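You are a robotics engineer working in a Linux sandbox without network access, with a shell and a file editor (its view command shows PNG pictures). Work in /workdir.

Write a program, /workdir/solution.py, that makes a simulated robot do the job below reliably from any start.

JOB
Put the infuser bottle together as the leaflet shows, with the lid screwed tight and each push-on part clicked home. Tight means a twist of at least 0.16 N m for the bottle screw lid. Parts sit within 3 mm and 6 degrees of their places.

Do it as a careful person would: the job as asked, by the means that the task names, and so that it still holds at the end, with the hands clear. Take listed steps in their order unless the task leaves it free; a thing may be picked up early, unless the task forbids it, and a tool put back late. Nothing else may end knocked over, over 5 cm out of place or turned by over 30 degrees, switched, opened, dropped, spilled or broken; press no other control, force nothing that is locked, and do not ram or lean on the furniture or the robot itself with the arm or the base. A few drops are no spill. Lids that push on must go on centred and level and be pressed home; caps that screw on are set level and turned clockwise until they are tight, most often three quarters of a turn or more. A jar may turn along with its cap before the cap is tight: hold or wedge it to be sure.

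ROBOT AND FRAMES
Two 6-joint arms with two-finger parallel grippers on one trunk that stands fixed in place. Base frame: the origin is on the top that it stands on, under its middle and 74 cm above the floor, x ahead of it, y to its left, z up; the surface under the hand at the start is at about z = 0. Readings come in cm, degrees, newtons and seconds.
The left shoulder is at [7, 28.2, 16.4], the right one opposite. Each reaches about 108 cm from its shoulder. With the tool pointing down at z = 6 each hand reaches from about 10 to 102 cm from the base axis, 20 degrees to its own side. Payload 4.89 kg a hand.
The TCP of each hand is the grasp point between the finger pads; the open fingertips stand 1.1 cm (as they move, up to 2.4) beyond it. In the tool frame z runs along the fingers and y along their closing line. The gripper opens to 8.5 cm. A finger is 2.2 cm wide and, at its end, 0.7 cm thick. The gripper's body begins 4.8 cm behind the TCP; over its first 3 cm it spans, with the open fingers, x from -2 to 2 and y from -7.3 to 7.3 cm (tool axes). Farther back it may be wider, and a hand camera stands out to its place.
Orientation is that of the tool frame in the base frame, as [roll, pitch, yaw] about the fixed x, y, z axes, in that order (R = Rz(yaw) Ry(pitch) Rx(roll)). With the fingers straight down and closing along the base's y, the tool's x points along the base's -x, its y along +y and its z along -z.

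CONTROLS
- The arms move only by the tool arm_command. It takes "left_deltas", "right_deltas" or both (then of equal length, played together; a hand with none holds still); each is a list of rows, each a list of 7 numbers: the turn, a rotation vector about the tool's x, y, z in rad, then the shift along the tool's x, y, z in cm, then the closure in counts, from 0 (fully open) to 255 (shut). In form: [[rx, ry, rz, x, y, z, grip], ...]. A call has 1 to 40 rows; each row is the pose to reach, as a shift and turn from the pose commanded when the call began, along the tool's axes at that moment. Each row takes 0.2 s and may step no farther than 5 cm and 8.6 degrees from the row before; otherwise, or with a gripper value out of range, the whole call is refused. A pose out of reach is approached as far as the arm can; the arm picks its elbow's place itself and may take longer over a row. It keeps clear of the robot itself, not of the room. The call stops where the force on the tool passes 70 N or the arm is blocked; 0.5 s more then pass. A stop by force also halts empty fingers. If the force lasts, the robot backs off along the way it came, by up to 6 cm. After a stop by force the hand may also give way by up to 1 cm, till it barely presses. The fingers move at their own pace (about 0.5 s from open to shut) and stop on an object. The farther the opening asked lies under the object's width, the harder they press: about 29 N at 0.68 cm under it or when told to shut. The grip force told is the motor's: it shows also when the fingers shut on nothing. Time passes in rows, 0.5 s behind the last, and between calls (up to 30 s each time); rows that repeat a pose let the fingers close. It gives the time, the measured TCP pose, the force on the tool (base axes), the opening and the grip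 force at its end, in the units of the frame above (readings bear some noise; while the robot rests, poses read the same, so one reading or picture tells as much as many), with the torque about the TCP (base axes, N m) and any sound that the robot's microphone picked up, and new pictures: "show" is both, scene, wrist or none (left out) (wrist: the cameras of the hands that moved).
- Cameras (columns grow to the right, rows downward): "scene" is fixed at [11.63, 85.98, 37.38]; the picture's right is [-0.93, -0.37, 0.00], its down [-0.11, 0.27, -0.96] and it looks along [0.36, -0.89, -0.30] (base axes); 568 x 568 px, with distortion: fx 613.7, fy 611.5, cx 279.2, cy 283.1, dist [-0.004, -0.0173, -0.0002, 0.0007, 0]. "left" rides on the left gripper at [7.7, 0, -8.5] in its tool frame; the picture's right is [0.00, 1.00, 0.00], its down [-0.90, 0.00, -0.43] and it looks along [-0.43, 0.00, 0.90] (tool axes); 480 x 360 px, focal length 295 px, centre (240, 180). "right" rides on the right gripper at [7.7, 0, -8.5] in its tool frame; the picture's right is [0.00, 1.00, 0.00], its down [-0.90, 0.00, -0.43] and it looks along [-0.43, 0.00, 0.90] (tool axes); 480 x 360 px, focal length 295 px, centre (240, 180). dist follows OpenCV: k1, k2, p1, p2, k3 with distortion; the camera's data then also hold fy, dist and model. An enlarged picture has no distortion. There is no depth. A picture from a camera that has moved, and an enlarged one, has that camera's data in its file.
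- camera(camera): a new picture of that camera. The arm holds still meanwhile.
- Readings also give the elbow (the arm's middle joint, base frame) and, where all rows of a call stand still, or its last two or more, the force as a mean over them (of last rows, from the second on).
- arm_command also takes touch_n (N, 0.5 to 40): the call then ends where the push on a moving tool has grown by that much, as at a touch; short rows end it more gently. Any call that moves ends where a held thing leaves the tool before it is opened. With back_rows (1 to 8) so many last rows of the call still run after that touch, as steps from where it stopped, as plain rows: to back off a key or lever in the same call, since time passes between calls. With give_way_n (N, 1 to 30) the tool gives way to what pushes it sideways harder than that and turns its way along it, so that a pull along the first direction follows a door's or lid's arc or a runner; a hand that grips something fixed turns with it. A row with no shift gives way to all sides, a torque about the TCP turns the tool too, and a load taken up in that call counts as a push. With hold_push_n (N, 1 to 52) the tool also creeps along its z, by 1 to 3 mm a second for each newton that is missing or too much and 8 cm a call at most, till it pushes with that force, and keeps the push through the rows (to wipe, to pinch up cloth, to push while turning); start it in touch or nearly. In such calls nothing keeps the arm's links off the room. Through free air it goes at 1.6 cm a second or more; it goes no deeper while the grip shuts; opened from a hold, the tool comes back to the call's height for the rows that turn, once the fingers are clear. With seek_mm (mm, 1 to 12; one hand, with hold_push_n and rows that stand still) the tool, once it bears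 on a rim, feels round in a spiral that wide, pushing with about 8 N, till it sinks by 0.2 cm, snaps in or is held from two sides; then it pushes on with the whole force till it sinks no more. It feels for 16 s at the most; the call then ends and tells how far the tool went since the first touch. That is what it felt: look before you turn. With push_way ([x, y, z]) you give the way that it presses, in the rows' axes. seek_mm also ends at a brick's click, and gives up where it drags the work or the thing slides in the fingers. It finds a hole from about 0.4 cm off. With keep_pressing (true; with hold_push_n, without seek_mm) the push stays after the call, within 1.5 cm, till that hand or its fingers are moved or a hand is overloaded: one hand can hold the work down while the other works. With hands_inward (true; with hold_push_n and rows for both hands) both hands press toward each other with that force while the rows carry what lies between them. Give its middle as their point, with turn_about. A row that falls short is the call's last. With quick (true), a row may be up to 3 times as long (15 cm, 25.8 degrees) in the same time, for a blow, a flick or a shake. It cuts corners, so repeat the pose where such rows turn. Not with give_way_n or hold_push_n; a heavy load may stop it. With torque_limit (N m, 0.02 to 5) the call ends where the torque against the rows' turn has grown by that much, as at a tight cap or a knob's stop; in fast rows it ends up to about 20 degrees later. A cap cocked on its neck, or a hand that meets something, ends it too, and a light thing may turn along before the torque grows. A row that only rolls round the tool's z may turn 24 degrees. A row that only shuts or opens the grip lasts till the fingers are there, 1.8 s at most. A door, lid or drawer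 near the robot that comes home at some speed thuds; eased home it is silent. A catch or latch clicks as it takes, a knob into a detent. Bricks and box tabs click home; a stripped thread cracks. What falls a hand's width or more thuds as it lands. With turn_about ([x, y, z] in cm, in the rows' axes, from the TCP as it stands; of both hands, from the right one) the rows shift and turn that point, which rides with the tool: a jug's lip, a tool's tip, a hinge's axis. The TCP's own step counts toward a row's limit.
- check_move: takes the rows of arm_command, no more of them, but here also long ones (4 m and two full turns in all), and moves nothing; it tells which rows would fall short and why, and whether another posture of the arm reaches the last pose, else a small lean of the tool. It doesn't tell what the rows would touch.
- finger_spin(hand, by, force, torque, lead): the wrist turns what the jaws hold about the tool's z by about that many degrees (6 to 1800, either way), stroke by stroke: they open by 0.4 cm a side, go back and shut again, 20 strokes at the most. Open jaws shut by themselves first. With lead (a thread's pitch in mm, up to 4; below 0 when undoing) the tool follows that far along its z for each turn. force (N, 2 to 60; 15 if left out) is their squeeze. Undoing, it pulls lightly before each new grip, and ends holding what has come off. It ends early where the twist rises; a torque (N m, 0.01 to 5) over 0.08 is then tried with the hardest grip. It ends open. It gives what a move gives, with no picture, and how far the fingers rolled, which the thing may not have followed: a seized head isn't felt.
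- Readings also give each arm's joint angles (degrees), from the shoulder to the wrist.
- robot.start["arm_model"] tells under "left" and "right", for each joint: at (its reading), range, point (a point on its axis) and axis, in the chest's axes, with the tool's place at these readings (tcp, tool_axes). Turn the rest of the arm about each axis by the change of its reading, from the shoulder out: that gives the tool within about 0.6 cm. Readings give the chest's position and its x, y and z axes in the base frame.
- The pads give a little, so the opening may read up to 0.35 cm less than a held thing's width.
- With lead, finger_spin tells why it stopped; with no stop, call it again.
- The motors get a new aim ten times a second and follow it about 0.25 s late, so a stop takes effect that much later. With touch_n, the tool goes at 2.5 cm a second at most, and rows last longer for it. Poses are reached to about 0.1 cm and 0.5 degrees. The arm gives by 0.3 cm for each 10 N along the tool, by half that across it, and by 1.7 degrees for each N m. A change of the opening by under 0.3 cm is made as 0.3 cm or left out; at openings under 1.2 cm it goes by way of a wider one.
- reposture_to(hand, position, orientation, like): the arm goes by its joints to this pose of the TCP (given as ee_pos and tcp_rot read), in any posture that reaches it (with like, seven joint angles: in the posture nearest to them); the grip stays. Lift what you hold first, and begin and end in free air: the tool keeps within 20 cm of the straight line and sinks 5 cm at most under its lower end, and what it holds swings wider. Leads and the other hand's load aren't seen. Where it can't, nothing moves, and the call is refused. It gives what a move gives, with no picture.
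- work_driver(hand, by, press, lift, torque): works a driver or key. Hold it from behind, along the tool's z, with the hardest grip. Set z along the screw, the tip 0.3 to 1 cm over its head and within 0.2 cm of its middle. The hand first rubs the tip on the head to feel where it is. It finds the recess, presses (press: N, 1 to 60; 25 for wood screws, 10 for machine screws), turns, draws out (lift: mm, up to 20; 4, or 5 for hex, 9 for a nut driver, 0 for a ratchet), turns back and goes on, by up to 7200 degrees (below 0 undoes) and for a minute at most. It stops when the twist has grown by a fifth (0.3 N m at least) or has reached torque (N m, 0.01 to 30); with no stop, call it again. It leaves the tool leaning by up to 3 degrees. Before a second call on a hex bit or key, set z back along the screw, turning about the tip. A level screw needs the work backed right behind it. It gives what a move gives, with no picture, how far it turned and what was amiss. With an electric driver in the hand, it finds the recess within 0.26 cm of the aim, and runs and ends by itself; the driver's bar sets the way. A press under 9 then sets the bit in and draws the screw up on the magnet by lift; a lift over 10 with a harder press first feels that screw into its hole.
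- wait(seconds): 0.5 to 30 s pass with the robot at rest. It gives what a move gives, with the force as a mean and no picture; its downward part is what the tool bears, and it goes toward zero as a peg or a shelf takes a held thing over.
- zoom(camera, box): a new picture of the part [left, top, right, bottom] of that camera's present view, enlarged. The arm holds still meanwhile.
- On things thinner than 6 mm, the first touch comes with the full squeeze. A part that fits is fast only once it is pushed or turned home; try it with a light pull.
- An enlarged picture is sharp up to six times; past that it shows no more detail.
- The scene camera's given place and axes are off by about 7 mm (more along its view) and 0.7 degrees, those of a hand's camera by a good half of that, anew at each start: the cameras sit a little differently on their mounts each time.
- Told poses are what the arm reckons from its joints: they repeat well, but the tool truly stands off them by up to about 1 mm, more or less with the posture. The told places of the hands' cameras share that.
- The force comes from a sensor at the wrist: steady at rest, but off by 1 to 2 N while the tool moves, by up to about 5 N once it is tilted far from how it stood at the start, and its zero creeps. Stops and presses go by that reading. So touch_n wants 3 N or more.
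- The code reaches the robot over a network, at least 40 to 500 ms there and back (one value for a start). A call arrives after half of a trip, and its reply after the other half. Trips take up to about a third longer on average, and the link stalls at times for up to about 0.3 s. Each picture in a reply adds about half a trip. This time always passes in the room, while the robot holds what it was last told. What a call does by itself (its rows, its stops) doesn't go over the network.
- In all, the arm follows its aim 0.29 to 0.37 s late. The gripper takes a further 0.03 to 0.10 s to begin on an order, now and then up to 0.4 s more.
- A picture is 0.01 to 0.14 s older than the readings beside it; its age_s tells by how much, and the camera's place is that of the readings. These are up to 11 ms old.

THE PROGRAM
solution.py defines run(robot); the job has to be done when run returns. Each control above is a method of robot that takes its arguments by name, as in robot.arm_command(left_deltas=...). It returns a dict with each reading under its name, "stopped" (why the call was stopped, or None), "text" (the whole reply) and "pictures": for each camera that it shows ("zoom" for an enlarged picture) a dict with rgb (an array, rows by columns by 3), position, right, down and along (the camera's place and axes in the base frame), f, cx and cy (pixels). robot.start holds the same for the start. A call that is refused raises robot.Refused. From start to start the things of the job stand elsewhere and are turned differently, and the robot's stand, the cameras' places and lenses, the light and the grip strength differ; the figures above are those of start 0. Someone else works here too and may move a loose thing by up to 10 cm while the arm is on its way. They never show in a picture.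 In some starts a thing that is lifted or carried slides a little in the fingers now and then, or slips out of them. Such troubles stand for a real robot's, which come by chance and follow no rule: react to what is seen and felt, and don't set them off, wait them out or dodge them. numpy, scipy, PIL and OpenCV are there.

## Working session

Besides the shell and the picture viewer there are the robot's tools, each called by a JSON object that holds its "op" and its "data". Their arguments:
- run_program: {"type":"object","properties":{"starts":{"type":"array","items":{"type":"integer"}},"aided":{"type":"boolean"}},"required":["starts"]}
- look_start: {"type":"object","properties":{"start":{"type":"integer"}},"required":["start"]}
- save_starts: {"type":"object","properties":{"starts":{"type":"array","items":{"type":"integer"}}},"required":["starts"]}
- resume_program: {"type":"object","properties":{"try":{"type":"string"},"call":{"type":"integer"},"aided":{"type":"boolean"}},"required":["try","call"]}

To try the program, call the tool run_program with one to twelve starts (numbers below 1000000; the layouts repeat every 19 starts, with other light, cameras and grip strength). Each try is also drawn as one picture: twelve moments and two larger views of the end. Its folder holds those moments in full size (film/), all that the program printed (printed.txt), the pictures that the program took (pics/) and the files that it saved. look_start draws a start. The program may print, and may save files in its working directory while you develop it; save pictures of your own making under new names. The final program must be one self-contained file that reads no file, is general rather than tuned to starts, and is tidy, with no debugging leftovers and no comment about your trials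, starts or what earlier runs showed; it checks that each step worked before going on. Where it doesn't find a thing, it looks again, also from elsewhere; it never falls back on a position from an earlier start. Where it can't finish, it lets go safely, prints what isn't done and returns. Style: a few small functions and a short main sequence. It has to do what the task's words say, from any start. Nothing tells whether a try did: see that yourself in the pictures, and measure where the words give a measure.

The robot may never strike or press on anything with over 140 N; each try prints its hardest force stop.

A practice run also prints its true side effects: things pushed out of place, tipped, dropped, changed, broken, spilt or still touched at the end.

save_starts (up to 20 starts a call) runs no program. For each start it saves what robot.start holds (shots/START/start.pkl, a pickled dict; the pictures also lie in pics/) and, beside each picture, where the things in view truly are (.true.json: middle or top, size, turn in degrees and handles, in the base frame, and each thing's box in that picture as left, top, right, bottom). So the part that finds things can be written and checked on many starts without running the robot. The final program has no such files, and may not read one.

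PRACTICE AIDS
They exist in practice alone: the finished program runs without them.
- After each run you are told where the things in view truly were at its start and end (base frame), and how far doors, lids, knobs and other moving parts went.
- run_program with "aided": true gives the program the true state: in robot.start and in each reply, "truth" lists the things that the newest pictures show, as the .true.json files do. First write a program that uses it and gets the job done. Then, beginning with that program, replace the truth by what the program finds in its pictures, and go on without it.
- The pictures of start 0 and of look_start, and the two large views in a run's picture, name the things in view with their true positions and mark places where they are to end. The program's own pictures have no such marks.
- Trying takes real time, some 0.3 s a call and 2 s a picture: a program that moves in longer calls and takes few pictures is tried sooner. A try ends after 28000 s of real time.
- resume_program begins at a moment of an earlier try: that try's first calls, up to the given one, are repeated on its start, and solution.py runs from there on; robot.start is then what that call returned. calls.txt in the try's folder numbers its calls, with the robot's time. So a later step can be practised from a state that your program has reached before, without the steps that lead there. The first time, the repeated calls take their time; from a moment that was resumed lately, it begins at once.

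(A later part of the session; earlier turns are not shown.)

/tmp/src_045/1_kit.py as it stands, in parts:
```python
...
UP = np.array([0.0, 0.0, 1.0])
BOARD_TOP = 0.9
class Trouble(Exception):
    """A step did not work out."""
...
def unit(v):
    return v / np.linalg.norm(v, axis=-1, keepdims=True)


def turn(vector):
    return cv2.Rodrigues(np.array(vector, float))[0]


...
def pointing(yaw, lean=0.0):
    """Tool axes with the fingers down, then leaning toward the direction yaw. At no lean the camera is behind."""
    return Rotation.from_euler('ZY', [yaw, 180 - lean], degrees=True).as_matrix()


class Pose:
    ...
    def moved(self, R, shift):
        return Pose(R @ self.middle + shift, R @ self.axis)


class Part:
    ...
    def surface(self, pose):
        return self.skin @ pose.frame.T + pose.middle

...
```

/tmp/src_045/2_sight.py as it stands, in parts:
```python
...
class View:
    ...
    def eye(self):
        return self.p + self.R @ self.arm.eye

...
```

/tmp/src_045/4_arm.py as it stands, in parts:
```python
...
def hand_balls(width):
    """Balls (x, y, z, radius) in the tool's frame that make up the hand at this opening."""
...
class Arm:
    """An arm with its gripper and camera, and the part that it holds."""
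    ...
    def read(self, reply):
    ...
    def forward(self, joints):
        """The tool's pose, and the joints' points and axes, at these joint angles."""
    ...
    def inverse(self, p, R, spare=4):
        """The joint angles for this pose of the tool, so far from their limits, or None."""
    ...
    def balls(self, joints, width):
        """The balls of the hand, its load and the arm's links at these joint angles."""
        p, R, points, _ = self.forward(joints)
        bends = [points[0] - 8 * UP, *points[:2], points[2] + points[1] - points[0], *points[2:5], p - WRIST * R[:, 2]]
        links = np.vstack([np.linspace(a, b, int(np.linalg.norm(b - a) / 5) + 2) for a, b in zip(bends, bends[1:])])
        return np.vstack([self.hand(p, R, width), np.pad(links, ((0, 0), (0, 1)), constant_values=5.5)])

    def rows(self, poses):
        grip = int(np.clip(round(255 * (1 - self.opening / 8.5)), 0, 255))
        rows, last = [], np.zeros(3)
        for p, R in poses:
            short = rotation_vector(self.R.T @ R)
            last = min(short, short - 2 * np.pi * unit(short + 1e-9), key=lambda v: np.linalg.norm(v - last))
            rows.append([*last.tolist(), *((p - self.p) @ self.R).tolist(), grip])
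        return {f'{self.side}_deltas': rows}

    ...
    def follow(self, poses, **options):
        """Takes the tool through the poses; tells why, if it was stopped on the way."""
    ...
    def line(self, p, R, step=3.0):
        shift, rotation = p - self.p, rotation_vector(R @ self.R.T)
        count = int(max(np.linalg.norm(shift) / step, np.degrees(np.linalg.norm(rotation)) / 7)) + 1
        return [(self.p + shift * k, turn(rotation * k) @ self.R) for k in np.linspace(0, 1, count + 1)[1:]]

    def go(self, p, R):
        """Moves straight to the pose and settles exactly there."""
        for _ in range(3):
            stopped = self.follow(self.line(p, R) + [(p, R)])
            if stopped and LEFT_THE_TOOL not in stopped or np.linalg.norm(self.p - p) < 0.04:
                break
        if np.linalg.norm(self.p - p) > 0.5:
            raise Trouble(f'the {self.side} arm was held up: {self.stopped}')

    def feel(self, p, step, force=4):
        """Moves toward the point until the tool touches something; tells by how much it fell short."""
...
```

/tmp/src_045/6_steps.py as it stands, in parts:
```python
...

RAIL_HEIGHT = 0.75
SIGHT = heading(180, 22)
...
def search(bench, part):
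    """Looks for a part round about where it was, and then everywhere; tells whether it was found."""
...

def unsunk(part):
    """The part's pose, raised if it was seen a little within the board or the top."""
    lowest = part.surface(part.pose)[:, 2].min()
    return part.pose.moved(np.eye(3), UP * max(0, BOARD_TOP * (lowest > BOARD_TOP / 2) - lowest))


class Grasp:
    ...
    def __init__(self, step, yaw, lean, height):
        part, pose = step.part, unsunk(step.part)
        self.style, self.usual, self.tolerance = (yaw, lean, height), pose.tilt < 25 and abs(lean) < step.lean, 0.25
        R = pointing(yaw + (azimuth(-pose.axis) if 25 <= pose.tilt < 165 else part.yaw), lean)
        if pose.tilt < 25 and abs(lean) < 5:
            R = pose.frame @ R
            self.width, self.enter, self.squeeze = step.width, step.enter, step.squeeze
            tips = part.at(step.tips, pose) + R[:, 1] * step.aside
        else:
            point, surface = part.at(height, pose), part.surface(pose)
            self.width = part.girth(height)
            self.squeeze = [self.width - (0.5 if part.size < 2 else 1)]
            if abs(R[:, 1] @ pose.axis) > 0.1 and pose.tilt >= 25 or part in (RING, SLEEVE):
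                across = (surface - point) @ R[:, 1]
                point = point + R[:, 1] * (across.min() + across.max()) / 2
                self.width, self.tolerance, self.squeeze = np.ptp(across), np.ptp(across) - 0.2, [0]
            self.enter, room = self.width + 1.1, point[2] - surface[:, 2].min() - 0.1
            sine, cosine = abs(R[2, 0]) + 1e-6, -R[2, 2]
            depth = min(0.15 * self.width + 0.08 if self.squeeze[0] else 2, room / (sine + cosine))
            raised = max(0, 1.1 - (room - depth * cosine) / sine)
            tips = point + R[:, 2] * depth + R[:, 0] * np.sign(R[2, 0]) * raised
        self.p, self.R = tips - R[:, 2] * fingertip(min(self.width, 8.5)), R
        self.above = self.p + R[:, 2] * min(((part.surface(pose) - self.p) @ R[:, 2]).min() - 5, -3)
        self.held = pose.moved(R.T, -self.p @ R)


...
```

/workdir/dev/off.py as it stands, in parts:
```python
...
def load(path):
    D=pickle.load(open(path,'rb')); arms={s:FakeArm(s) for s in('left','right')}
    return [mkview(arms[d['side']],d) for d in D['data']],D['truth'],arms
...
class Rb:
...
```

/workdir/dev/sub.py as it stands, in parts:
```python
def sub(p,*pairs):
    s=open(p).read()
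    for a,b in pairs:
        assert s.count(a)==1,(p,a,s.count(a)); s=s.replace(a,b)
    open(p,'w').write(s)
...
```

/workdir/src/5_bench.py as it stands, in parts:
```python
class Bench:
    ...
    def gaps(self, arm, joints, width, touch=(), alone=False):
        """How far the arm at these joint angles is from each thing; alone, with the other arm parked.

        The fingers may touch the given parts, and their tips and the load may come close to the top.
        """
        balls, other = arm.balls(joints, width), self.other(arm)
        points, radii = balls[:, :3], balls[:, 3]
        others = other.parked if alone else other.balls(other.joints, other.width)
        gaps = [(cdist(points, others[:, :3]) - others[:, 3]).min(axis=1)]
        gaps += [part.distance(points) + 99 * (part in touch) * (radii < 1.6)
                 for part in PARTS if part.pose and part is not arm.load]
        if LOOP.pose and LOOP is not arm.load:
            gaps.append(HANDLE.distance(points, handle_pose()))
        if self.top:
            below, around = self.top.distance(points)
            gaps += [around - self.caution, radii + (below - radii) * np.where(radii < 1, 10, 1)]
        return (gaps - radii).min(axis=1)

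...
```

View /workdir/runs/045_start85/film/06_336s.png

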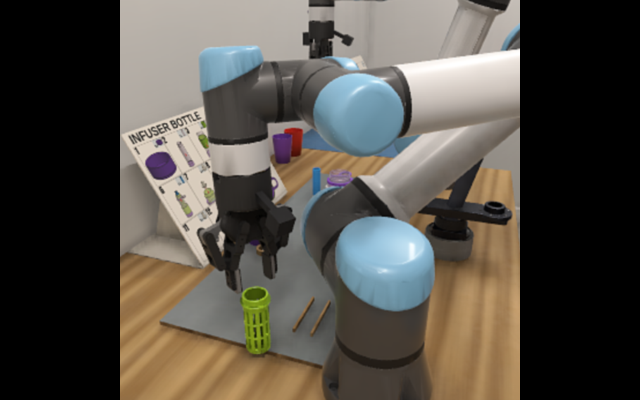

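```bash
cd /workdir && python - <<'E'
import glob,re
rows=[]
for f in sorted(glob.glob('/workdir/runs/0[34][0-9]_start*/log.txt')):
    if int(f.split('/')[3][:3])<34: continue
    L=open(f).read().splitlines()
    for i,l in enumerate(L):
        if '> pick seal ring' in l:
            z=re.search(r'\] \[\s*(\S+)\s+(\S+)\s+(\S+?)\s*\] tilt',L[i-1])
            g=[x for x in L[i:i+4] if "'grip': 1.97" in x]
            sc=[re.search(r'score (\S+)',x).group(1) for x in L[i:i+14] if 'fit check_load' in x][:1]
            if g and z: rows.append((float(z.group(3)),f.split('/')[3],re.search(r'tip (\S+)',g[0]).group(1),re.search(r'F (\[.*?\])',g[0]).group(1),sc,'stopped' in g[0], any('slipped' in x for x in L[i:i+16])))
for r in sorted(rows): print(*r)
E
```

```text
1.13 041_start69 1.10 [-0.1, 0.2, 2.2] ['0.47'] False False
1.16 045_start88 1.10 [1.3, -0.4, 0.7] ['0.42'] False False
1.17 039_start60 1.16 [-0.5, 0.7, -0.3] ['0.45'] False False
1.89 035_start40 1.71 [0.3, 0.5, 0.4] ['0.44'] False False
1.9 045_start92 1.81 [0.6, 0.7, 0.2] ['0.38'] False False
1.91 035_start56 1.85 [1.0, -0.2, 0.9] ['0.29'] False False
1.91 039_start68 1.88 [-0.7, 0.9, 0.6] ['0.51'] False False
1.92 035_start42 1.87 [-0.1, -0.3, -0.8] [] False True
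1.92 035_start43 1.77 [1.4, -1.4, -1.3] ['0.25'] False False
1.92 039_start64 1.82 [-0.7, -0.1, 0.6] ['0.50'] False False
1.92 039_start65 1.85 [0.0, 0.2, -0.7] ['0.47'] False False
1.92 039_start67 1.84 [0.2, 0.2, -0.1] ['0.49'] False False
1.92 041_start74 1.86 [-0.8, 0.3, -0.8] ['0.52'] False False
1.92 041_start83 1.86 [0.7, -0.3, 1.2] ['0.51'] False False
1.92 045_start91 1.85 [-0.2, -0.4, 0.5] ['0.47'] False False
1.93 035_start45 1.88 [-0.9, -0.4, 0.0] ['0.52'] False False
1.93 041_start82 1.77 [-0.5, -0.1, -0.3] ['0.47'] False False
1.94 035_start43 1.84 [-0.4, 0.3, 0.0] [] False True
1.94 035_start51 1.82 [-0.5, -0.6, -0.2] [] False True
1.94 045_start94 1.87 [-0.1, 0.6, 0.0] ['0.48'] False False
1.94 045_start95 1.83 [-0.1, -0.1, -0.1] ['0.49'] False False
1.95 034_start28 1.86 [0.2, 0.3, -0.1] ['0.46'] False False
1.95 034_start36 1.88 [-0.1, 0.0, -0.3] ['0.47'] False False
1.95 035_start39 1.81 [-1.3, 0.8, -0.7] ['0.52'] False False
1.95 039_start59 1.82 [-0.7, 0.4, -1.8] ['0.43'] False False
1.95 041_start77 1.88 [0.1, -0.1, 0.9] ['0.49'] False False
1.95 041_start80 1.78 [0.4, 0.6, 0.4] ['0.53'] False False
1.95 045_start86 1.90 [-1.1, 1.2, -0.8] ['0.53'] False False
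1.96 034_start26 1.83 [-0.1, -1.4, 0.5] ['0.45'] False False
1.96 034_start34 1.87 [0.1, 0.6, 0.4] ['0.48'] False False
1.96 039_start58 1.91 [0.2, -0.7, 0.3] ['0.54'] False False
1.96 041_start70 1.88 [1.2, -0.1, 0.4] ['0.51'] False False
1.96 041_start71 1.89 [-0.5, 0.5, 0.7] ['0.52'] False False
1.97 034_start1 1.93 [0.2, -0.3, 0.3] ['0.48'] False False
1.97 034_start22 1.82 [0.1, 0.5, -0.5] ['0.48'] False False
1.97 034_start35 1.80 [0.1, 0.3, -0.2] ['0.46'] False False
1.97 035_start41 1.89 [1.2, -0.1, -0.4] [] False True
1.97 035_start51 1.86 [-0.3, -0.5, 0.3] ['0.45'] False False
1.97 041_start75 1.84 [-0.4, 0.1, 0.8] ['0.47'] False False
1.97 045_start89 1.83 [-0.2, -0.3, -0.2] ['0.50'] False False
1.98 035_start44 1.93 [-0.4, 0.1, 1.3] [] False True
1.98 035_start54 1.92 [0.1, 0.3, -0.4] ['0.54'] False False
1.98 045_start87 1.88 [-0.4, 0.8, 1.0] ['0.30'] False False
1.98 045_start90 1.94 [0.1, -0.2, 0.0] ['0.48'] False False
1.99 035_start48 1.91 [0.6, 0.3, -0.1] ['0.39'] False False
1.99 039_start57 1.91 [0.5, -0.9, 0.6] ['0.42'] False False
1.99 041_start73 1.94 [-0.3, 0.6, 0.7] ['0.38'] False False
1.99 041_start78 1.87 [0.5, 0.0, -0.1] ['0.45'] False False
1.99 045_start85 1.88 [-0.4, -0.7, 0.9] ['0.48'] False False
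2.0 035_start48 1.91 [0.9, 0.1, -0.1] [] False True
2.0 039_start66 1.98 [0.2, 0.8, 0.4] ['0.49'] False False
2.01 034_start32 1.94 [-0.5, -0.1, -0.2] ['0.37'] False False
2.01 035_start42 1.95 [-0.3, 0.0, -0.4] ['0.39'] False False
2.01 039_start62 1.88 [-0.2, 1.2, -0.2] ['0.43'] False False
2.01 039_start63 1.96 [0.1, 0.2, -0.1] ['0.49'] False False
2.01 041_start72 1.87 [-0.3, 0.2, 0.0] ['0.50'] False False
2.02 045_start93 1.90 [0.2, 0.7, 0.2] ['0.49'] False False
2.05 045_start84 1.94 [-0.1, 0.6, 0.4] ['0.39'] False False
2.06 045_start84 2.09 [0.3, 0.1, 1.3] ['0.03'] True True
```

```bash
cd /workdir && python - <<'E'
import json,glob
for f in sorted(glob.glob('shots/0/pics/*.true.json'))[:2]:
    d=json.load(open(f)); d=d if isinstance(d,list) else d.get('things',d)
    for t in d:
        if t['name'] in('seal ring','strainer','carry loop','bottle boot','ice stick stopper'): print({k:v for k,v in t.items() if k in('name','centre','size','top')})
import re,numpy as np
for name in ('strainer','carry loop','seal ring','stopper','ice stick','cap','spout','lid','basket'):
    Z=[]
    for f in sorted(glob.glob('/workdir/runs/0[34][0-9]_start*/log.txt')):
        if int(f.split('/')[3][:3])<34: continue
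        L=open(f).read().splitlines()
        for i,l in enumerate(L):
            if '> pick '+name in l:
                z=re.search(r'\] \[\s*(\S+)\s+(\S+)\s+(\S+?)\s*\] tilt 0.0',L[i-1])
                if z: Z.append(float(z.group(3)))
    Z=np.array(Z); m=np.median(Z); Z=Z[abs(Z-m)<.3]; print(name,len(Z),'%.3f %.3f %.2f %.2f'%(Z.mean(),Z.std(),Z.min(),Z.max()))
E
```

```text
{'name': 'carry loop', 'centre': [29.0, 32.2, 2.0], 'size': [8.6, 5.6, 0.8]}
{'name': 'seal ring', 'centre': [29.0, -8.0, 2.0], 'size': [4.4, 4.4, 0.5]}
{'name': 'ice stick stopper', 'centre': [42.8, -22.3, 1.9], 'size': [2.2, 2.2, 2.0]}
{'name': 'strainer', 'centre': [37.5, -8.0, 2.6], 'size': [3.7, 3.7, 1.7]}
{'name': 'carry loop', 'centre': [29.0, 32.2, 2.0], 'size': [8.6, 5.6, 0.8]}
{'name': 'seal ring', 'centre': [29.0, -8.0, 2.0], 'size': [4.4, 4.4, 0.5]}
{'name': 'ice stick stopper', 'centre': [42.8, -22.3, 1.9], 'size': [2.2, 2.2, 2.0]}
{'name': 'strainer', 'centre': [37.5, -8.0, 2.6], 'size': [3.7, 3.7, 1.7]}
strainer 58 2.556 0.032 2.49 2.63
carry loop 59 1.966 0.034 1.87 2.03
seal ring 58 1.964 0.036 1.89 2.06
stopper 66 1.891 0.043 1.77 1.98
ice stick 63 4.737 0.042 4.61 4.82
cap 57 2.087 0.032 2.03 2.15
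spout 66 2.291 0.043 2.20 2.38
lid 66 3.179 0.032 3.12 3.26
basket 60 5.766 0.037 5.69 5.86
```

```bash
cd /workdir && cat dev/sub.py && python - <<'E'
import sys; sys.path.insert(0,'dev')
def rep(f,old,new):
    s=open(f).read(); assert s.count(old)==1,(f,old,s.count(old)); open(f,'w').write(s.replace(old,new))
rep('src/6_steps.py','RAIL_HEIGHT = 0.75','RAIL_HEIGHT = 0.8')
rep('src/6_steps.py','''def unsunk(part):
    """The part's pose, raised if it was seen a little within the board or the top."""
    lowest = part.surface(part.pose)[:, 2].min()
    return part.pose.moved(np.eye(3), UP * max(0, BOARD_TOP * (lowest > BOARD_TOP / 2) - lowest))
''','''def resting(part):
    """The part's pose, mended if it was seen a little within or over the top, the board or the rails."""
    gap = min(part.surface(part.pose)[:, 2].min() - np.cumsum([0, BOARD_TOP, RAIL_HEIGHT]), key=abs)
    return part.pose.moved(np.eye(3), -UP * gap * (1 if gap < 0 else 0.5 if gap < 0.2 else 0))
''')
rep('src/6_steps.py','step.part, unsunk(step.part)','step.part, resting(step.part)')
rep('src/4_arm.py','''    def rows(self, poses):''','''    def from_shoulder(self, joints, points):
        """How far the points are from the housing of this arm's shoulder."""
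        outward = turn(self.axes[0] * np.radians(joints[0] - self.zero[0])) @ (self.points[1] - self.points[0])
        return cdist(points, self.points[0] + np.outer([0.6, 0.8, 1, 1.15], outward)).min(axis=1) - 8.5

    def rows(self, poses):''')
rep('src/5_bench.py','''        gaps = [(cdist(points, others[:, :3]) - others[:, 3]).min(axis=1)]
''','''        gaps = [(cdist(points, others[:, :3]) - others[:, 3]).min(axis=1),
                arm.from_shoulder(joints, points) + 99 * (radii >= 2)]
''')
rep('src/4_arm.py','''        """Moves straight to the pose and settles exactly there."""
        for _ in range(3):''','''        """Moves straight to the pose and settles exactly there; if it can't, it goes back."""
        start = self.p, self.R
        for _ in range(3):''')
rep('src/4_arm.py','''        if np.linalg.norm(self.p - p) > 0.5:
            raise Trouble(f'the {self.side} arm was held up: {self.stopped}')
''','''        if np.linalg.norm(self.p - p) > 0.5:
            self.follow(self.line(*start))
            raise Trouble(f'the {self.side} arm was held up: {stopped or "it fell short"}')
''')
E
cat > /tmp/self3.py <<'E'
exec(open('/workdir/dev/off.py').read())
import os,re
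out=[]
for run in sorted(glob.glob('runs/0[34][0-9]_start*')):
    if not os.path.exists(run+'/views.pkl') or int(run[5:8])<34: continue
    n=int(run.split('start')[1])%19
    r=Rb(); r.start=pickle.load(open(f'/workdir/shots/{n}/start.pkl','rb')); arms={s:Arm(r,s) for s in('left','right')}
    ds=pickle.load(open(run+'/views.pkl','rb'))
    for d,e in zip(ds,ds[1:]):
        last=d['who']=='approach' and (e['who']!='approach' or e['n']!=d['n']+1)
        a=arms[d['side']]; p=d['p']+d['R'][:,2]*3.5*last; j=a.inverse(p,d['R'],-2)
        if j is None: continue
        B=a.balls(j,d['w']); g=(a.from_shoulder(j,B[:,:3])+99*(B[:,3]>=2)-B[:,3]).min()
        if g<2.3: out.append((g,run[5:],d['n'],d['who'],d['part'],d['side'],last,d['p']))
for o in sorted(out,key=lambda o:o[0])[:30]: print('%.1f'%o[0],*o[1:])
E
python /tmp/self3.py
```

```text
def sub(p,*pairs):
    s=open(p).read()
    for a,b in pairs:
        assert s.count(a)==1,(p,a,s.count(a)); s=s.replace(a,b)
    open(p,'w').write(s)
def block(p,name,new):
    s=open(p).read(); i=s.index('\ndef '+name+'(')+1; j=s.index('\n\n\n',i) if '\n\n\n' in s[i:] else len(s.rstrip('\n'))
    open(p,'w').write(s[:i]+new.strip('\n')+s[j:])
-0.5 045_start85 62 approach basket left True [24.22 41.31 15.8 ]
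-0.3 039_start59 24 check_load body left False [32.63 35.25 11.77]
0.1 034_start28 48 approach basket left True [24.5  41.94 14.85]
0.1 041_start69 85 sightings stopper right False [ 26.84 -37.32  12.05]
0.2 045_start85 60 sightings basket left False [22.37 40.21 20.89]
0.4 035_start45 68 sightings carry loop left False [19.14 27.95 13.46]
0.4 045_start85 59 sightings basket left False [23.96 39.32 20.94]
0.4 045_start85 48 approach basket left True [24.84 41.05 15.66]
0.6 039_start66 49 approach basket left True [24.62 41.87 15.74]
1.4 041_start69 82 sightings stopper right False [ 26.85 -37.03  12.13]
1.8 041_start78 24 check_load body left False [34.43 35.49 11.84]
1.9 045_start88 63 sightings stopper right False [ 20.63 -37.19  26.84]
2.0 035_start45 104 approach ice stick left True [28.42 30.95  7.48]
2.0 035_start40 24 check_load body left False [34.19 35.42 10.63]
2.1 041_start69 84 sightings stopper right False [ 26.86 -36.97  12.05]
```

```bash
cd /workdir && cat > /tmp/self4.py <<'E'
exec(open('/workdir/dev/off.py').read())
r=Rb(); r.start=pickle.load(open(f'/workdir/shots/9/start.pkl','rb')); a=Arm(r,'left')
cases={'fail':([24.45,41.55,13.4],pointing(330,-4),4.83),'fail-grasp':([24.4,41.6,12.1],pointing(330,-4),4.83),'blocked':([25.04,41.97,14.21],pointing(330,-4),8.08),
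'ok90':([24.31,41.57,12.1],pointing(90,4),4.83),'ok0':([24.47,41.67,12.1],pointing(0,-4),4.83),'ok0b':([24.45,41.76,12.04],pointing(0,-4),4.83),'180':([24.3,41.7,12.1],pointing(180,4),4.83)}
for k,(p,R,w) in cases.items():
    j=a.inverse(np.array(p),R,-2)
    if j is None: print(k,None); continue
    _,_,P,A=a.forward(j); h=hand_balls(w); h=h[h[:,3]<2]; H=h[:,:3]@R.T+p
    d=cdist(H,P[0]+np.outer([.6,.8,1,1.15],P[1]-P[0]))-h[:,3:]
    i=np.argmin(d[:,2]); up=unit(P[2]+P[1]-P[0]-P[1]); ax=unit(P[1]-P[0]); up=unit(up-ax*(up@ax)); rel=H[i]-P[1]
    print(k,d.min(axis=0),np.round(j),'along axis %.1f along arm %.1f across %.1f'%(rel@ax,rel@up,rel@np.cross(ax,up)),h[i])
E
python /tmp/self4.py; grep -h "plan_grasp basket" runs/034_start28/log.txt runs/039_start66/log.txt runs/*_start9/log.txt | cut -c1-150
```

```text
fail [9.88 8.73 8.24 8.37] [-38. -54. 149.  94.  94. -68.] along axis 0.4 along arm -5.8 across -7.8 [ 0.   -5.41 -5.88  1.5 ]
fail-grasp [9.55 8.36 7.86 8.01] [-39. -53. 151.  96.  94. -69.] along axis 0.4 along arm -6.5 across -6.8 [ 0.   -5.41 -5.88  1.5 ]
blocked [9.74 8.49 7.91 8.01] [-38. -52. 148.  94.  94. -68.] along axis 0.6 along arm -6.1 across -7.0 [ 0.   -6.34 -3.9   1.4 ]
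ok90 [ 7.99  8.19  9.14 10.23] [-40. -59. 153.  96.  93.  50.] along axis -4.9 along arm -7.2 across -6.2 [ 0.    5.41 -5.88  1.5 ]
ok0 [12.   10.58  9.56  9.22] [-41. -53. 151.  95.  93. -41.] along axis 2.9 along arm -7.4 across -7.7 [ 0.   -5.41 -5.88  1.5 ]
ok0b [11.96 10.52  9.51  9.16] [-41. -53. 151.  95.  93. -41.] along axis 2.8 along arm -7.4 across -7.6 [ 0.   -5.41 -5.88  1.5 ]
180 [11.77 10.33  9.31  8.96] [-41. -53. 151.  94.  93. 139.] along axis 2.8 along arm -7.3 across -7.4 [ 0.    5.41 -5.88  1.5 ]
[252 351s]   = plan_grasp basket [24.13 41.96  4.9 ] tilt 0.4 err [-0.17  0.26 -0.9 ] true tilt 0 -> ('left', (0, -4, 5.3))
[259 447s]   = plan_grasp basket [24.24 41.82  5.68] tilt 0.2 -> ('left', (0, -4, 5.3), 'w 3.63')grep: runs/*_start9/log.txt: No such file or directory
```

```bash
cd /workdir && python - <<'E'
import sys; sys.path.insert(0,'dev')
from sub import *
sub('src/4_arm.py',('''    def from_shoulder(self, joints, points):
        """How far the points are from the housing of this arm's shoulder."""
        outward = turn(self.axes[0] * np.radians(joints[0] - self.zero[0])) @ (self.points[1] - self.points[0])
        return cdist(points, self.points[0] + np.outer([0.6, 0.8, 1, 1.15], outward)).min(axis=1) - 8.5

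''',''))
sub('src/5_bench.py',('''        points, radii = balls[:, :3], balls[:, 3]
''','''        points, radii, shoulder = balls[:, :3], balls[:, 3], arm.forward(joints)[2][1]
'''),('''                arm.from_shoulder(joints, points) + 99 * (radii >= 2)]
''','''                np.linalg.norm(points - shoulder, axis=1) - 8.5 + 99 * (radii >= 2)]
'''))
E
sed -i 's/g=(a.from_shoulder(j,B\[:,:3\])/g=(np.linalg.norm(B[:,:3]-a.forward(j)[2][1],axis=1)-8.5/' /tmp/self3.py; python /tmp/self3.py; sed -n 14,36p src/5_bench.py
grep -n "strainer" runs/045_start95/log.txt | grep "!\|= mount" | cut -c1-160; grep -n "thud" -B3 -A3 runs/045_start89/log.txt | cut -c1-200
```

```text
0.1 041_start69 85 sightings stopper right False [ 26.84 -37.32  12.05]
0.4 045_start85 48 approach basket left True [24.84 41.05 15.66]
0.5 034_start28 48 approach basket left True [24.5  41.94 14.85]
0.7 045_start85 62 approach basket left True [24.22 41.31 15.8 ]
0.9 045_start85 60 sightings basket left False [22.37 40.21 20.89]
0.9 045_start85 59 sightings basket left False [23.96 39.32 20.94]
0.9 039_start59 24 check_load body left False [32.63 35.25 11.77]
0.9 039_start66 49 approach basket left True [24.62 41.87 15.74]
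1.9 035_start45 68 sightings carry loop left False [19.14 27.95 13.46]
2.0 041_start69 82 sightings stopper right False [ 26.85 -37.03  12.13]
2.3 035_start45 104 approach ice stick left True [28.42 30.95  7.48]
        """The arm on the point's side, with the other one out of its way."""
        arm = self.arms[int(point[1] < 0)]
        self.park(self.other(arm))
        return arm

    def gaps(self, arm, joints, width, touch=(), alone=False):
        """How far the arm at these joint angles is from each thing; alone, with the other arm parked.

        The fingers may touch the given parts, and their tips and the load may come close to the top.
        """
        balls, other = arm.balls(joints, width), self.other(arm)
        points, radii, shoulder = balls[:, :3], balls[:, 3], arm.forward(joints)[2][1]
        others = other.parked if alone else other.balls(other.joints, other.width)
        gaps = [(cdist(points, others[:, :3]) - others[:, 3]).min(axis=1),
                np.linalg.norm(points - shoulder, axis=1) - 8.5 + 99 * (radii >= 2)]
        gaps += [part.distance(points) + 99 * (part in touch) * (radii < 1.6)
                 for part in PARTS if part.pose and part is not arm.load]
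        if LOOP.pose and LOOP is not arm.load:
            gaps.append(HANDLE.distance(points, handle_pose()))
        if self.top:
            below, around = self.top.distance(points)
            gaps += [around - self.caution, radii + (below - radii) * np.where(radii < 1, 10, 1)]
        return (gaps - radii).min(axis=1)
241:[495 872s]  ! lower the strainer does not go in
242:[495 872s] ! mount the strainer does not go in
279:[573 1016s]  ! carry_over the strainer slipped out of the fingers
280:[573 1016s] ! mount the strainer slipped out of the fingers
321:[683 1204s] = mount strainer [33.78  3.9  17.8 ] tilt 0.4 -> True
77-[202 302s]   = check_load sleeve [28.61 -5.9  20.94] tilt 0.0 -> 
78-[203 304s]  > lower sleeve left
79-[205 312s]     l {'touch_n': 4} p [30.38 -3.99 18.75] tip 16.31 w 0.51 F [-0.7, 0.7, 0.5] Mz -0.02 j6 1.9 stopped in row 32 (left hand): the force on the tool changed 
80:[209 317s]    l {'grip': 1.37, 'gf': 0.0} p [30.27 -3.99 18.82] tip 16.37 w 1.4 F [-0.5, 0.3, -0.7] Mz -0.01 j6 2.0  thud
81-[215 322s]   fit is_seated sleeve [37] score 0.42 moved [-0.02  0.1  -0.  ] [28.47 -5.77  5.78] tilt 0.4
82-[215 322s]   fit is_seated sleeve [37] score 0.28 moved [-0.03  0.11 -0.08] [28.46 -5.76  6.3 ] tilt 0.5
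83-[215 322s]   fit is_seated sleeve [37] score 0.41 moved [-0.02  0.1  -1.16] [28.46 -5.77  5.82] tilt 0.5
```

```bash
cd /workdir && sed -n 196,243p runs/045_start95/log.txt | grep -v "check:\|cand" | cut -c1-170; echo ...; sed -n 300,322p runs/045_start95/log.txt | grep -v "check:\|cand" | cut -c1-170
```

```text
[379 677s]   fit locate_bottle ice stick [68, 69, 70] score 0.44 moved [-0.    0.    0.01] [33.53  3.94 12.08] tilt 0.0
[380 677s]    fit check_load stopper [71] score 0.62 moved [ 0.01 -0.01  0.02] [33.48  3.84 20.72] tilt 0.3
[380 677s]    fit check_load stopper [71] score 0.63 moved [ 0.01 -0.01  0.03] [33.48  3.84 20.73] tilt 0.3
[380 677s]    fit check_load stopper [71] score 0.63 moved [ 0.01 -0.01  0.02] [33.48  3.84 20.72] tilt 0.4
[380 677s]   = check_load stopper [33.47  3.85 20.7 ] tilt 0.4 -> 
[383 683s]  > lower stopper right
[385 690s]     r {'touch_n': 4} p [33.48  3.87 19.88] tip 17.43 w 1.16 F [-0.2, 0.4, 1.5] Mz 0.0 j6 -0.7  
[387 693s]    r {'grip': 1.7, 'gf': 0.0} p [33.49  3.89 19.97] tip 17.52 w 1.67 F [-0.1, -0.2, 2.6] Mz -0.01 j6 -0.7  
[387 693s]  > press stopper right
[391 699s]     r {'grip': 0.0, 'gf': 24.1} p [33.53  3.95 22.8 ] tip 20.38 w 0.0 F [-0.3, 0.0, -0.1] Mz -0.01 j6 -0.8  
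[393 706s]     r {'touch_n': 4} p [33.5   3.87 19.93] tip 17.51 w 0.0 F [-0.4, -0.2, 1.4] Mz -0.01 j6 -0.8 stopped in row 22 (right hand): the force on the tool change 
[394 709s]     r {'hold_push_n': 14} p [33.6   3.97 19.84] tip 17.42 w 0.0 F [-0.7, 0.0, 13.9] Mz -0.01 j6 -0.8  
[395 711s]     r {'hold_push_n': 22} p [33.59  3.96 19.69] tip 17.27 w 0.0 F [-0.4, -0.1, 20.6] Mz 0.0 j6 -0.7  snap
[398 716s] = mount stopper [33.52  3.92 17.07] tilt 0.3 -> True
[398 716s]  > approach strainer
[400 716s]   = plan_grasp strainer [37.53 -7.97  2.42] tilt 0.6 -> ('right', (0, 0, 0.66), 'w 0.99')
[406 726s]   fit approach strainer [72, 73] score 0.52 moved [ 0.02 -0.04  0.11] [37.56 -8.01  2.53] tilt 0.2
[406 726s]   fit approach strainer [72, 73] score 0.52 moved [ 0.02 -0.04  0.11] [37.56 -8.01  2.53] tilt 0.1
[406 726s]   fit approach strainer [73] score 0.38 moved [-0.    0.02  0.  ] [37.55 -7.99  2.53] tilt 0.2
[406 726s]   fit approach strainer [72, 73] score 0.52 moved [ 0.   -0.02  0.  ] [37.56 -8.01  2.53] tilt 0.2
[406 726s]   fit approach strainer [72, 73] score 0.52 moved [-0. -0.  0.] [37.56 -8.01  2.53] tilt 0.0
[406 726s]  > pick strainer right
[410 733s]     r {'touch_n': 4} p [37.55 -8.04  5.14] tip 2.71 w 2.2 F [-0.3, 0.3, 0.0] Mz 0.0 j6 30.5  
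[412 736s]     r {'grip': 0.0, 'gf': 30.5} p [37.56 -8.    5.19] tip 2.74 w 1.01 F [-0.4, 0.1, 0.8] Mz -0.02 j6 30.2  
[415 741s]  > carry_over strainer right
[424 751s]   fit locate_bottle basket [74, 75, 76] score 0.40 moved [ 0.04 -0.   -0.01] [33.59  3.89 12.64] tilt 0.0
[424 751s]   fit locate_bottle basket [74, 75, 76] score 0.40 moved [ 0.04 -0.   -0.02] [33.59  3.89 12.63] tilt 0.0
[424 751s]   fit locate_bottle basket [74, 75, 76] score 0.40 moved [ 0.   -0.   -0.01] [33.59  3.89 12.62] tilt 0.0
[425 751s]    fit check_load strainer [77] score 0.37 moved [-0.02  0.01 -0.17] [33.55  3.89 20.4 ] tilt 0.6
[425 751s]    fit check_load strainer [77] score 0.42 moved [ 0.01  0.02 -0.23] [33.58  3.9  20.34] tilt 0.3
[425 751s]    fit check_load strainer [77] score 0.43 moved [ 0.12  0.04 -0.32] [33.68  3.92 20.25] tilt 1.6
[425 751s]   = check_load strainer [33.56  3.88 20.57] tilt 0.1 -> 
[428 757s]  > lower strainer right
[430 762s]     r {'touch_n': 4} p [33.6   3.92 20.86] tip 18.41 w 0.97 F [-0.2, 0.5, 1.3] Mz 0.0 j6 29.5 stopped in row 10 (right hand): the force on the tool change 
[435 771s]     r {'touch_n': 4} p [33.67  3.97 20.86] tip 18.41 w 0.97 F [-0.3, 0.0, 1.1] Mz -0.01 j6 29.4 stopped in row 10 (right hand): the force on the tool change 
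[440 779s]     r {'touch_n': 4} p [33.66  3.92 20.85] tip 18.40 w 0.97 F [0.0, 0.0, 1.4] Mz 0.0 j6 29.4 stopped in row 9 (right hand): the force on the tool changed 
[445 788s]     r {'touch_n': 4} p [33.57  3.82 20.87] tip 18.42 w 0.97 F [-0.2, 0.2, 0.8] Mz 0.01 j6 29.4 stopped in row 9 (right hand): the force on the tool changed 
[450 797s]     r {'touch_n': 4} p [33.6   3.82 20.87] tip 18.42 w 0.97 F [-0.5, 0.3, 0.6] Mz -0.01 j6 29.4 stopped in row 9 (right hand): the force on the tool changed 
[454 804s]     r {'touch_n': 4} p [33.77  4.03 21.2 ] tip 18.75 w 0.97 F [-0.6, 0.0, 0.9] Mz -0.01 j6 29.4 stopped in row 7 (right hand): the force on the tool changed 
[461 815s]     r {'touch_n': 4} p [33.58  4.1  21.21] tip 18.76 w 0.97 F [-0.6, 0.6, 0.7] Mz 0.0 j6 29.6 stopped in row 9 (right hand): the force on the tool changed 
[468 827s]     r {'touch_n': 4} p [33.41  4.03 21.19] tip 18.74 w 0.97 F [-0.2, 0.3, 0.9] Mz 0.0 j6 29.7 stopped in row 10 (right hand): the force on the tool change 
[473 836s]     r {'touch_n': 4} p [33.56  3.84 20.89] tip 18.44 w 0.97 F [-0.1, 0.6, 1.3] Mz 0.0 j6 29.4 stopped in row 11 (right hand): the force on the tool change 
[478 845s]     r {'touch_n': 4} p [33.63  3.74 20.87] tip 18.42 w 0.97 F [-0.3, 0.8, 1.1] Mz -0.01 j6 29.3 stopped in row 9 (right hand): the force on the tool changed 
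[485 856s]     r {'touch_n': 4} p [33.78  3.87 21.21] tip 18.76 w 0.97 F [-0.5, 0.3, -0.1] Mz -0.01 j6 29.3 stopped in row 6 (right hand): the force on the tool changed 
[490 865s]     r {'touch_n': 4} p [33.65  3.87 21.02] tip 18.57 w 0.97 F [-0.2, 0.1, -0.1] Mz 0.0 j6 29.4 stopped in row 10 (right hand): the force on the tool change 
[495 872s]  ! lower the strainer does not go in
[495 872s] ! mount the strainer does not go in
[495 872s] > recover strainer
...
[623 1105s]   fit approach strainer [105, 106] score 0.59 moved [ 0. -0. -0.] [34.96 21.46  1.73] tilt 0.0
[623 1105s]  > pick strainer left
[627 1112s]     l {'touch_n': 4} p [34.91 21.54  4.4 ] tip 1.97 w 2.24 F [-0.3, -0.8, 0.1] Mz 0.01 j6 -17.0  
[631 1118s]     l {'grip': 0.0, 'gf': 30.8} p [34.96 21.44  4.44] tip 1.99 w 1.01 F [-0.5, -0.9, 0.2] Mz 0.0 j6 -17.2  
[634 1123s]  > carry_over strainer left
[643 1133s]   fit locate_bottle basket [107, 108, 109] score 0.40 moved [ 0.01 -0.03 -0.02] [33.61  3.86 12.63] tilt 0.0
[643 1133s]   fit locate_bottle basket [107, 108, 109] score 0.40 moved [ 0.01 -0.03 -0.01] [33.61  3.86 12.64] tilt 0.0
[643 1133s]   fit locate_bottle basket [107, 108, 109] score 0.41 moved [-0.   -0.   -0.01] [33.61  3.86 12.63] tilt 0.0
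[644 1133s]    fit check_load strainer [110] score 0.54 moved [-0.02 -0.05  0.08] [33.53  3.81 20.66] tilt 0.2
[644 1133s]    fit check_load strainer [110] score 0.51 moved [-0.02 -0.04  0.09] [33.53  3.82 20.67] tilt 0.3
[644 1133s]    fit check_load strainer [110] score 0.56 moved [-0.01 -0.07  0.05] [33.54  3.79 20.63] tilt 0.1
[644 1133s]   = check_load strainer [33.55  3.87 20.58] tilt 0.2 -> 
[645 1137s]  > lower strainer left
[647 1142s]     l {'touch_n': 4} p [33.6   3.81 20.97] tip 18.52 w 1.01 F [-0.6, -0.8, 0.5] Mz 0.02 j6 -22.7 stopped in row 10 (left hand): the force on the tool changed 
[654 1153s]     l {'touch_n': 4} p [33.71  3.8  20.96] tip 18.51 w 1.01 F [-0.3, -1.0, -0.6] Mz -0.01 j6 -22.8 stopped in row 10 (left hand): the force on the tool change
[659 1162s]     l {'touch_n': 4} p [33.61  3.83 20.92] tip 18.47 w 1.01 F [-0.5, -0.7, 0.1] Mz 0.02 j6 -22.8 stopped in row 8 (left hand): the force on the tool changed  
[666 1173s]     l {'touch_n': 4} p [33.49  3.83 20.98] tip 18.53 w 1.01 F [-0.7, -0.8, -0.5] Mz 0.01 j6 -22.7 stopped in row 7 (left hand): the force on the tool changed 
[671 1182s]     l {'touch_n': 4} p [33.6   3.74 20.96] tip 18.51 w 1.01 F [-0.4, -0.8, 0.2] Mz 0.01 j6 -22.7 stopped in row 9 (left hand): the force on the tool changed  
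[678 1194s]     l {'touch_n': 4} p [33.7   3.95 20.71] tip 18.26 w 1.01 F [-1.0, -0.6, -0.4] Mz 0.0 j6 -23.0 stopped in row 10 (left hand): the force on the tool changed 
[679 1197s]    l {'hold_push_n': 14} p [33.77  3.9  20.51] tip 18.06 w 1.01 F [-1.6, -0.7, 13.3] Mz 0.01 j6 -23.0  snap
[680 1200s]    l {'grip': 1.8, 'gf': 0.1} p [33.76  3.92 20.54] tip 18.10 w 1.77 F [-0.6, -1.2, -0.1] Mz 0.01 j6 -23.0  
[683 1204s] = mount strainer [33.78  3.9  17.8 ] tilt 0.4 -> True
[683 1204s]  > approach seal ring
```

```bash
cd /workdir && python - <<'E'
import glob,re,numpy as np
for name in ('strainer','spout','cap','body','carry loop','basket'):
    rows=[]
    for f in sorted(glob.glob('/workdir/runs/0[34][0-9]_start*/log.txt')):
        if int(f.split('/')[3][:3])<35: continue
        L=[l for l in open(f).read().splitlines() if 'check:' not in l]
        for i,l in enumerate(L):
            if '> lower '+name in l:
                fits=[re.search(r'score (\S+) moved \[(.*?)\] \[(.*?)\]',x) for x in L[i-7:i] if 'fit check_load' in x]
                fin=[re.search(r'\] +=.*?\[(.*?)\]',x) for x in L[i-3:i] if '= check_load' in x]
                if len(fits)<3 or not fin: continue
                sc=[float(m.group(1))*.83**k for k,m in enumerate(fits)]; m=fits[int(np.argmax(sc))]
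                mv=np.array(m.group(2).split(),float); seen=np.array(m.group(3).split(),float); used=np.array(fin[0].group(1).split(),float)
                T=[]
                for x in L[i+1:]:
                    if 'touch_n' not in x: break
                    T.append(float(re.search(r'tip (\S+)',x).group(1)))
                if T: rows.append((mv[2],np.hypot(*mv[:2]),np.abs(seen-used).max()<.011,min(T),len(T),f.split('/')[3]))
    A=np.array([r[:5] for r in rows],float); med=np.median(A[:,3])
    print(name,len(A),'dz mean %.3f sd %.3f'%(np.median(A[:,0]),A[:,0].std()),'touch med',med)
    for r in sorted(rows):
        if abs(r[0])>.1 or r[1]>.1 or abs(r[3]-med)>.12 or r[4]>1: print('   dz %.2f dxy %.2f used %d touch %+.2f n %d %s'%(*r[:3],r[3]-med,*r[4:]))
E
```

```text
strainer 38 dz mean 0.000 sd 0.055 touch med 18.215
   dz -0.17 dxy 0.02 used 0 touch +0.18 n 12 045_start95
   dz 0.00 dxy 0.03 used 0 touch +0.18 n 11 041_start82
   dz 0.08 dxy 0.05 used 0 touch +0.05 n 6 045_start95
   dz 0.08 dxy 0.06 used 0 touch -0.04 n 3 039_start57
   dz 0.20 dxy 0.09 used 1 touch +0.02 n 11 041_start78
spout 34 dz mean 0.010 sd 0.029 touch med 20.51
   dz 0.01 dxy 0.05 used 0 touch -0.07 n 2 039_start66
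   dz 0.09 dxy 0.02 used 0 touch -0.13 n 1 039_start62
cap 35 dz mean 0.010 sd 0.051 touch med 21.26
   dz -0.05 dxy 0.04 used 0 touch +0.14 n 1 045_start92
   dz -0.01 dxy 0.03 used 0 touch +0.15 n 1 045_start93
   dz -0.01 dxy 0.06 used 0 touch -0.13 n 1 045_start91
   dz 0.01 dxy 0.12 used 0 touch +0.08 n 3 045_start89
   dz 0.15 dxy 0.05 used 0 touch -0.19 n 1 041_start69
   dz 0.16 dxy 0.05 used 0 touch -0.24 n 1 039_start65
body 37 dz mean -0.010 sd 0.023 touch med 14.92
   dz -0.03 dxy 0.02 used 0 touch +0.06 n 2 039_start57
   dz 0.01 dxy 0.02 used 1 touch +0.07 n 5 045_start89
carry loop 35 dz mean 0.010 sd 0.059 touch med 14.2
   dz -0.20 dxy 0.01 used 1 touch +0.25 n 1 039_start57
   dz -0.08 dxy 0.01 used 0 touch +0.28 n 1 045_start94
   dz -0.03 dxy 0.02 used 0 touch +0.24 n 1 041_start82
   dz -0.01 dxy 0.00 used 1 touch +0.18 n 1 041_start83
   dz -0.01 dxy 0.03 used 0 touch +0.19 n 1 039_start64
   dz -0.01 dxy 0.04 used 0 touch +0.19 n 1 045_start85
   dz 0.00 dxy 0.01 used 1 touch +0.21 n 1 039_start66
   dz -0.00 dxy 0.01 used 0 touch +0.29 n 1 039_start59
   dz -0.00 dxy 0.04 used 0 touch +0.14 n 1 041_start75
   dz 0.01 dxy 0.01 used 1 touch +0.28 n 1 041_start77
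   dz 0.02 dxy 0.03 used 0 touch -0.16 n 1 045_start92
   dz 0.02 dxy 0.07 used 0 touch +0.21 n 1 039_start63
   dz 0.03 dxy 0.01 used 0 touch +0.26 n 1 039_start58
   dz 0.04 dxy 0.04 used 0 touch -0.19 n 1 045_start91
   dz 0.07 dxy 0.02 used 0 touch -0.13 n 1 039_start65
   dz 0.11 dxy 0.05 used 0 touch -0.09 n 1 045_start84
   dz 0.14 dxy 0.11 used 0 touch +0.43 n 1 041_start80
basket 35 dz mean 0.010 sd 0.028 touch med 16.71
   dz -0.08 dxy 0.02 used 0 touch +0.02 n 2 045_start87
   dz -0.05 dxy 0.03 used 0 touch +0.08 n 2 045_start88
   dz -0.03 dxy 0.02 used 0 touch +0.00 n 2 039_start64
   dz -0.03 dxy 0.03 used 0 touch +0.02 n 2 039_start58
   dz -0.03 dxy 0.03 used 0 touch +0.01 n 2 039_start60
   dz -0.02 dxy 0.06 used 0 touch +0.03 n 2 041_start74
   dz -0.01 dxy 0.01 used 0 touch -0.02 n 2 041_start82
   dz -0.01 dxy 0.01 used 1 touch +0.00 n 2 039_start67
   dz -0.01 dxy 0.02 used 0 touch +0.02 n 2 045_start86
   dz -0.01 dxy 0.02 used 0 touch +0.03 n 2 041_start80
   dz -0.01 dxy 0.03 used 0 touch -0.03 n 2 041_start71
   dz -0.01 dxy 0.12 used 0 touch -0.03 n 2 045_start92
   dz -0.00 dxy 0.01 used 1 touch +0.03 n 2 045_start90
   dz -0.00 dxy 0.02 used 0 touch +0.00 n 2 041_start78
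   dz -0.00 dxy 0.02 used 0 touch +0.00 n 2 039_start68
   dz -0.00 dxy 0.03 used 0 touch +0.01 n 2 039_start59
   dz 0.01 dxy 0.01 used 1 touch +0.03 n 2 039_start66
   dz 0.01 dxy 0.03 used 0 touch +0.08 n 2 041_start83
   dz 0.01 dxy 0.05 used 0 touch +0.04 n 2 041_start77
   dz 0.01 dxy 0.08 used 0 touch -0.07 n 2 041_start72
   dz 0.01 dxy 0.13 used 0 touch +0.02 n 2 039_start57
   dz 0.02 dxy 0.02 used 0 touch -0.03 n 2 039_start65
   dz 0.02 dxy 0.03 used 0 touch -0.06 n 2 045_start95
   dz 0.02 dxy 0.03 used 0 touch +0.06 n 2 039_start63
   dz 0.02 dxy 0.14 used 0 touch -0.01 n 2 045_start85
   dz 0.03 dxy 0.02 used 0 touch -0.01 n 2 045_start84
   dz 0.03 dxy 0.03 used 0 touch -0.05 n 2 041_start69
   dz 0.03 dxy 0.04 used 0 touch -0.05 n 2 045_start89
   dz 0.03 dxy 0.05 used 0 touch -0.07 n 2 041_start75
   dz 0.03 dxy 0.05 used 0 touch -0.03 n 2 041_start73
   dz 0.03 dxy 0.11 used 0 touch -0.02 n 2 041_start70
   dz 0.04 dxy 0.02 used 0 touch -0.02 n 2 045_start91
   dz 0.04 dxy 0.13 used 0 touch +0.03 n 2 039_start62
   dz 0.05 dxy 0.02 used 0 touch +0.03 n 2 045_start94
   dz 0.06 dxy 0.03 used 0 touch -0.07 n 2 045_start93
```

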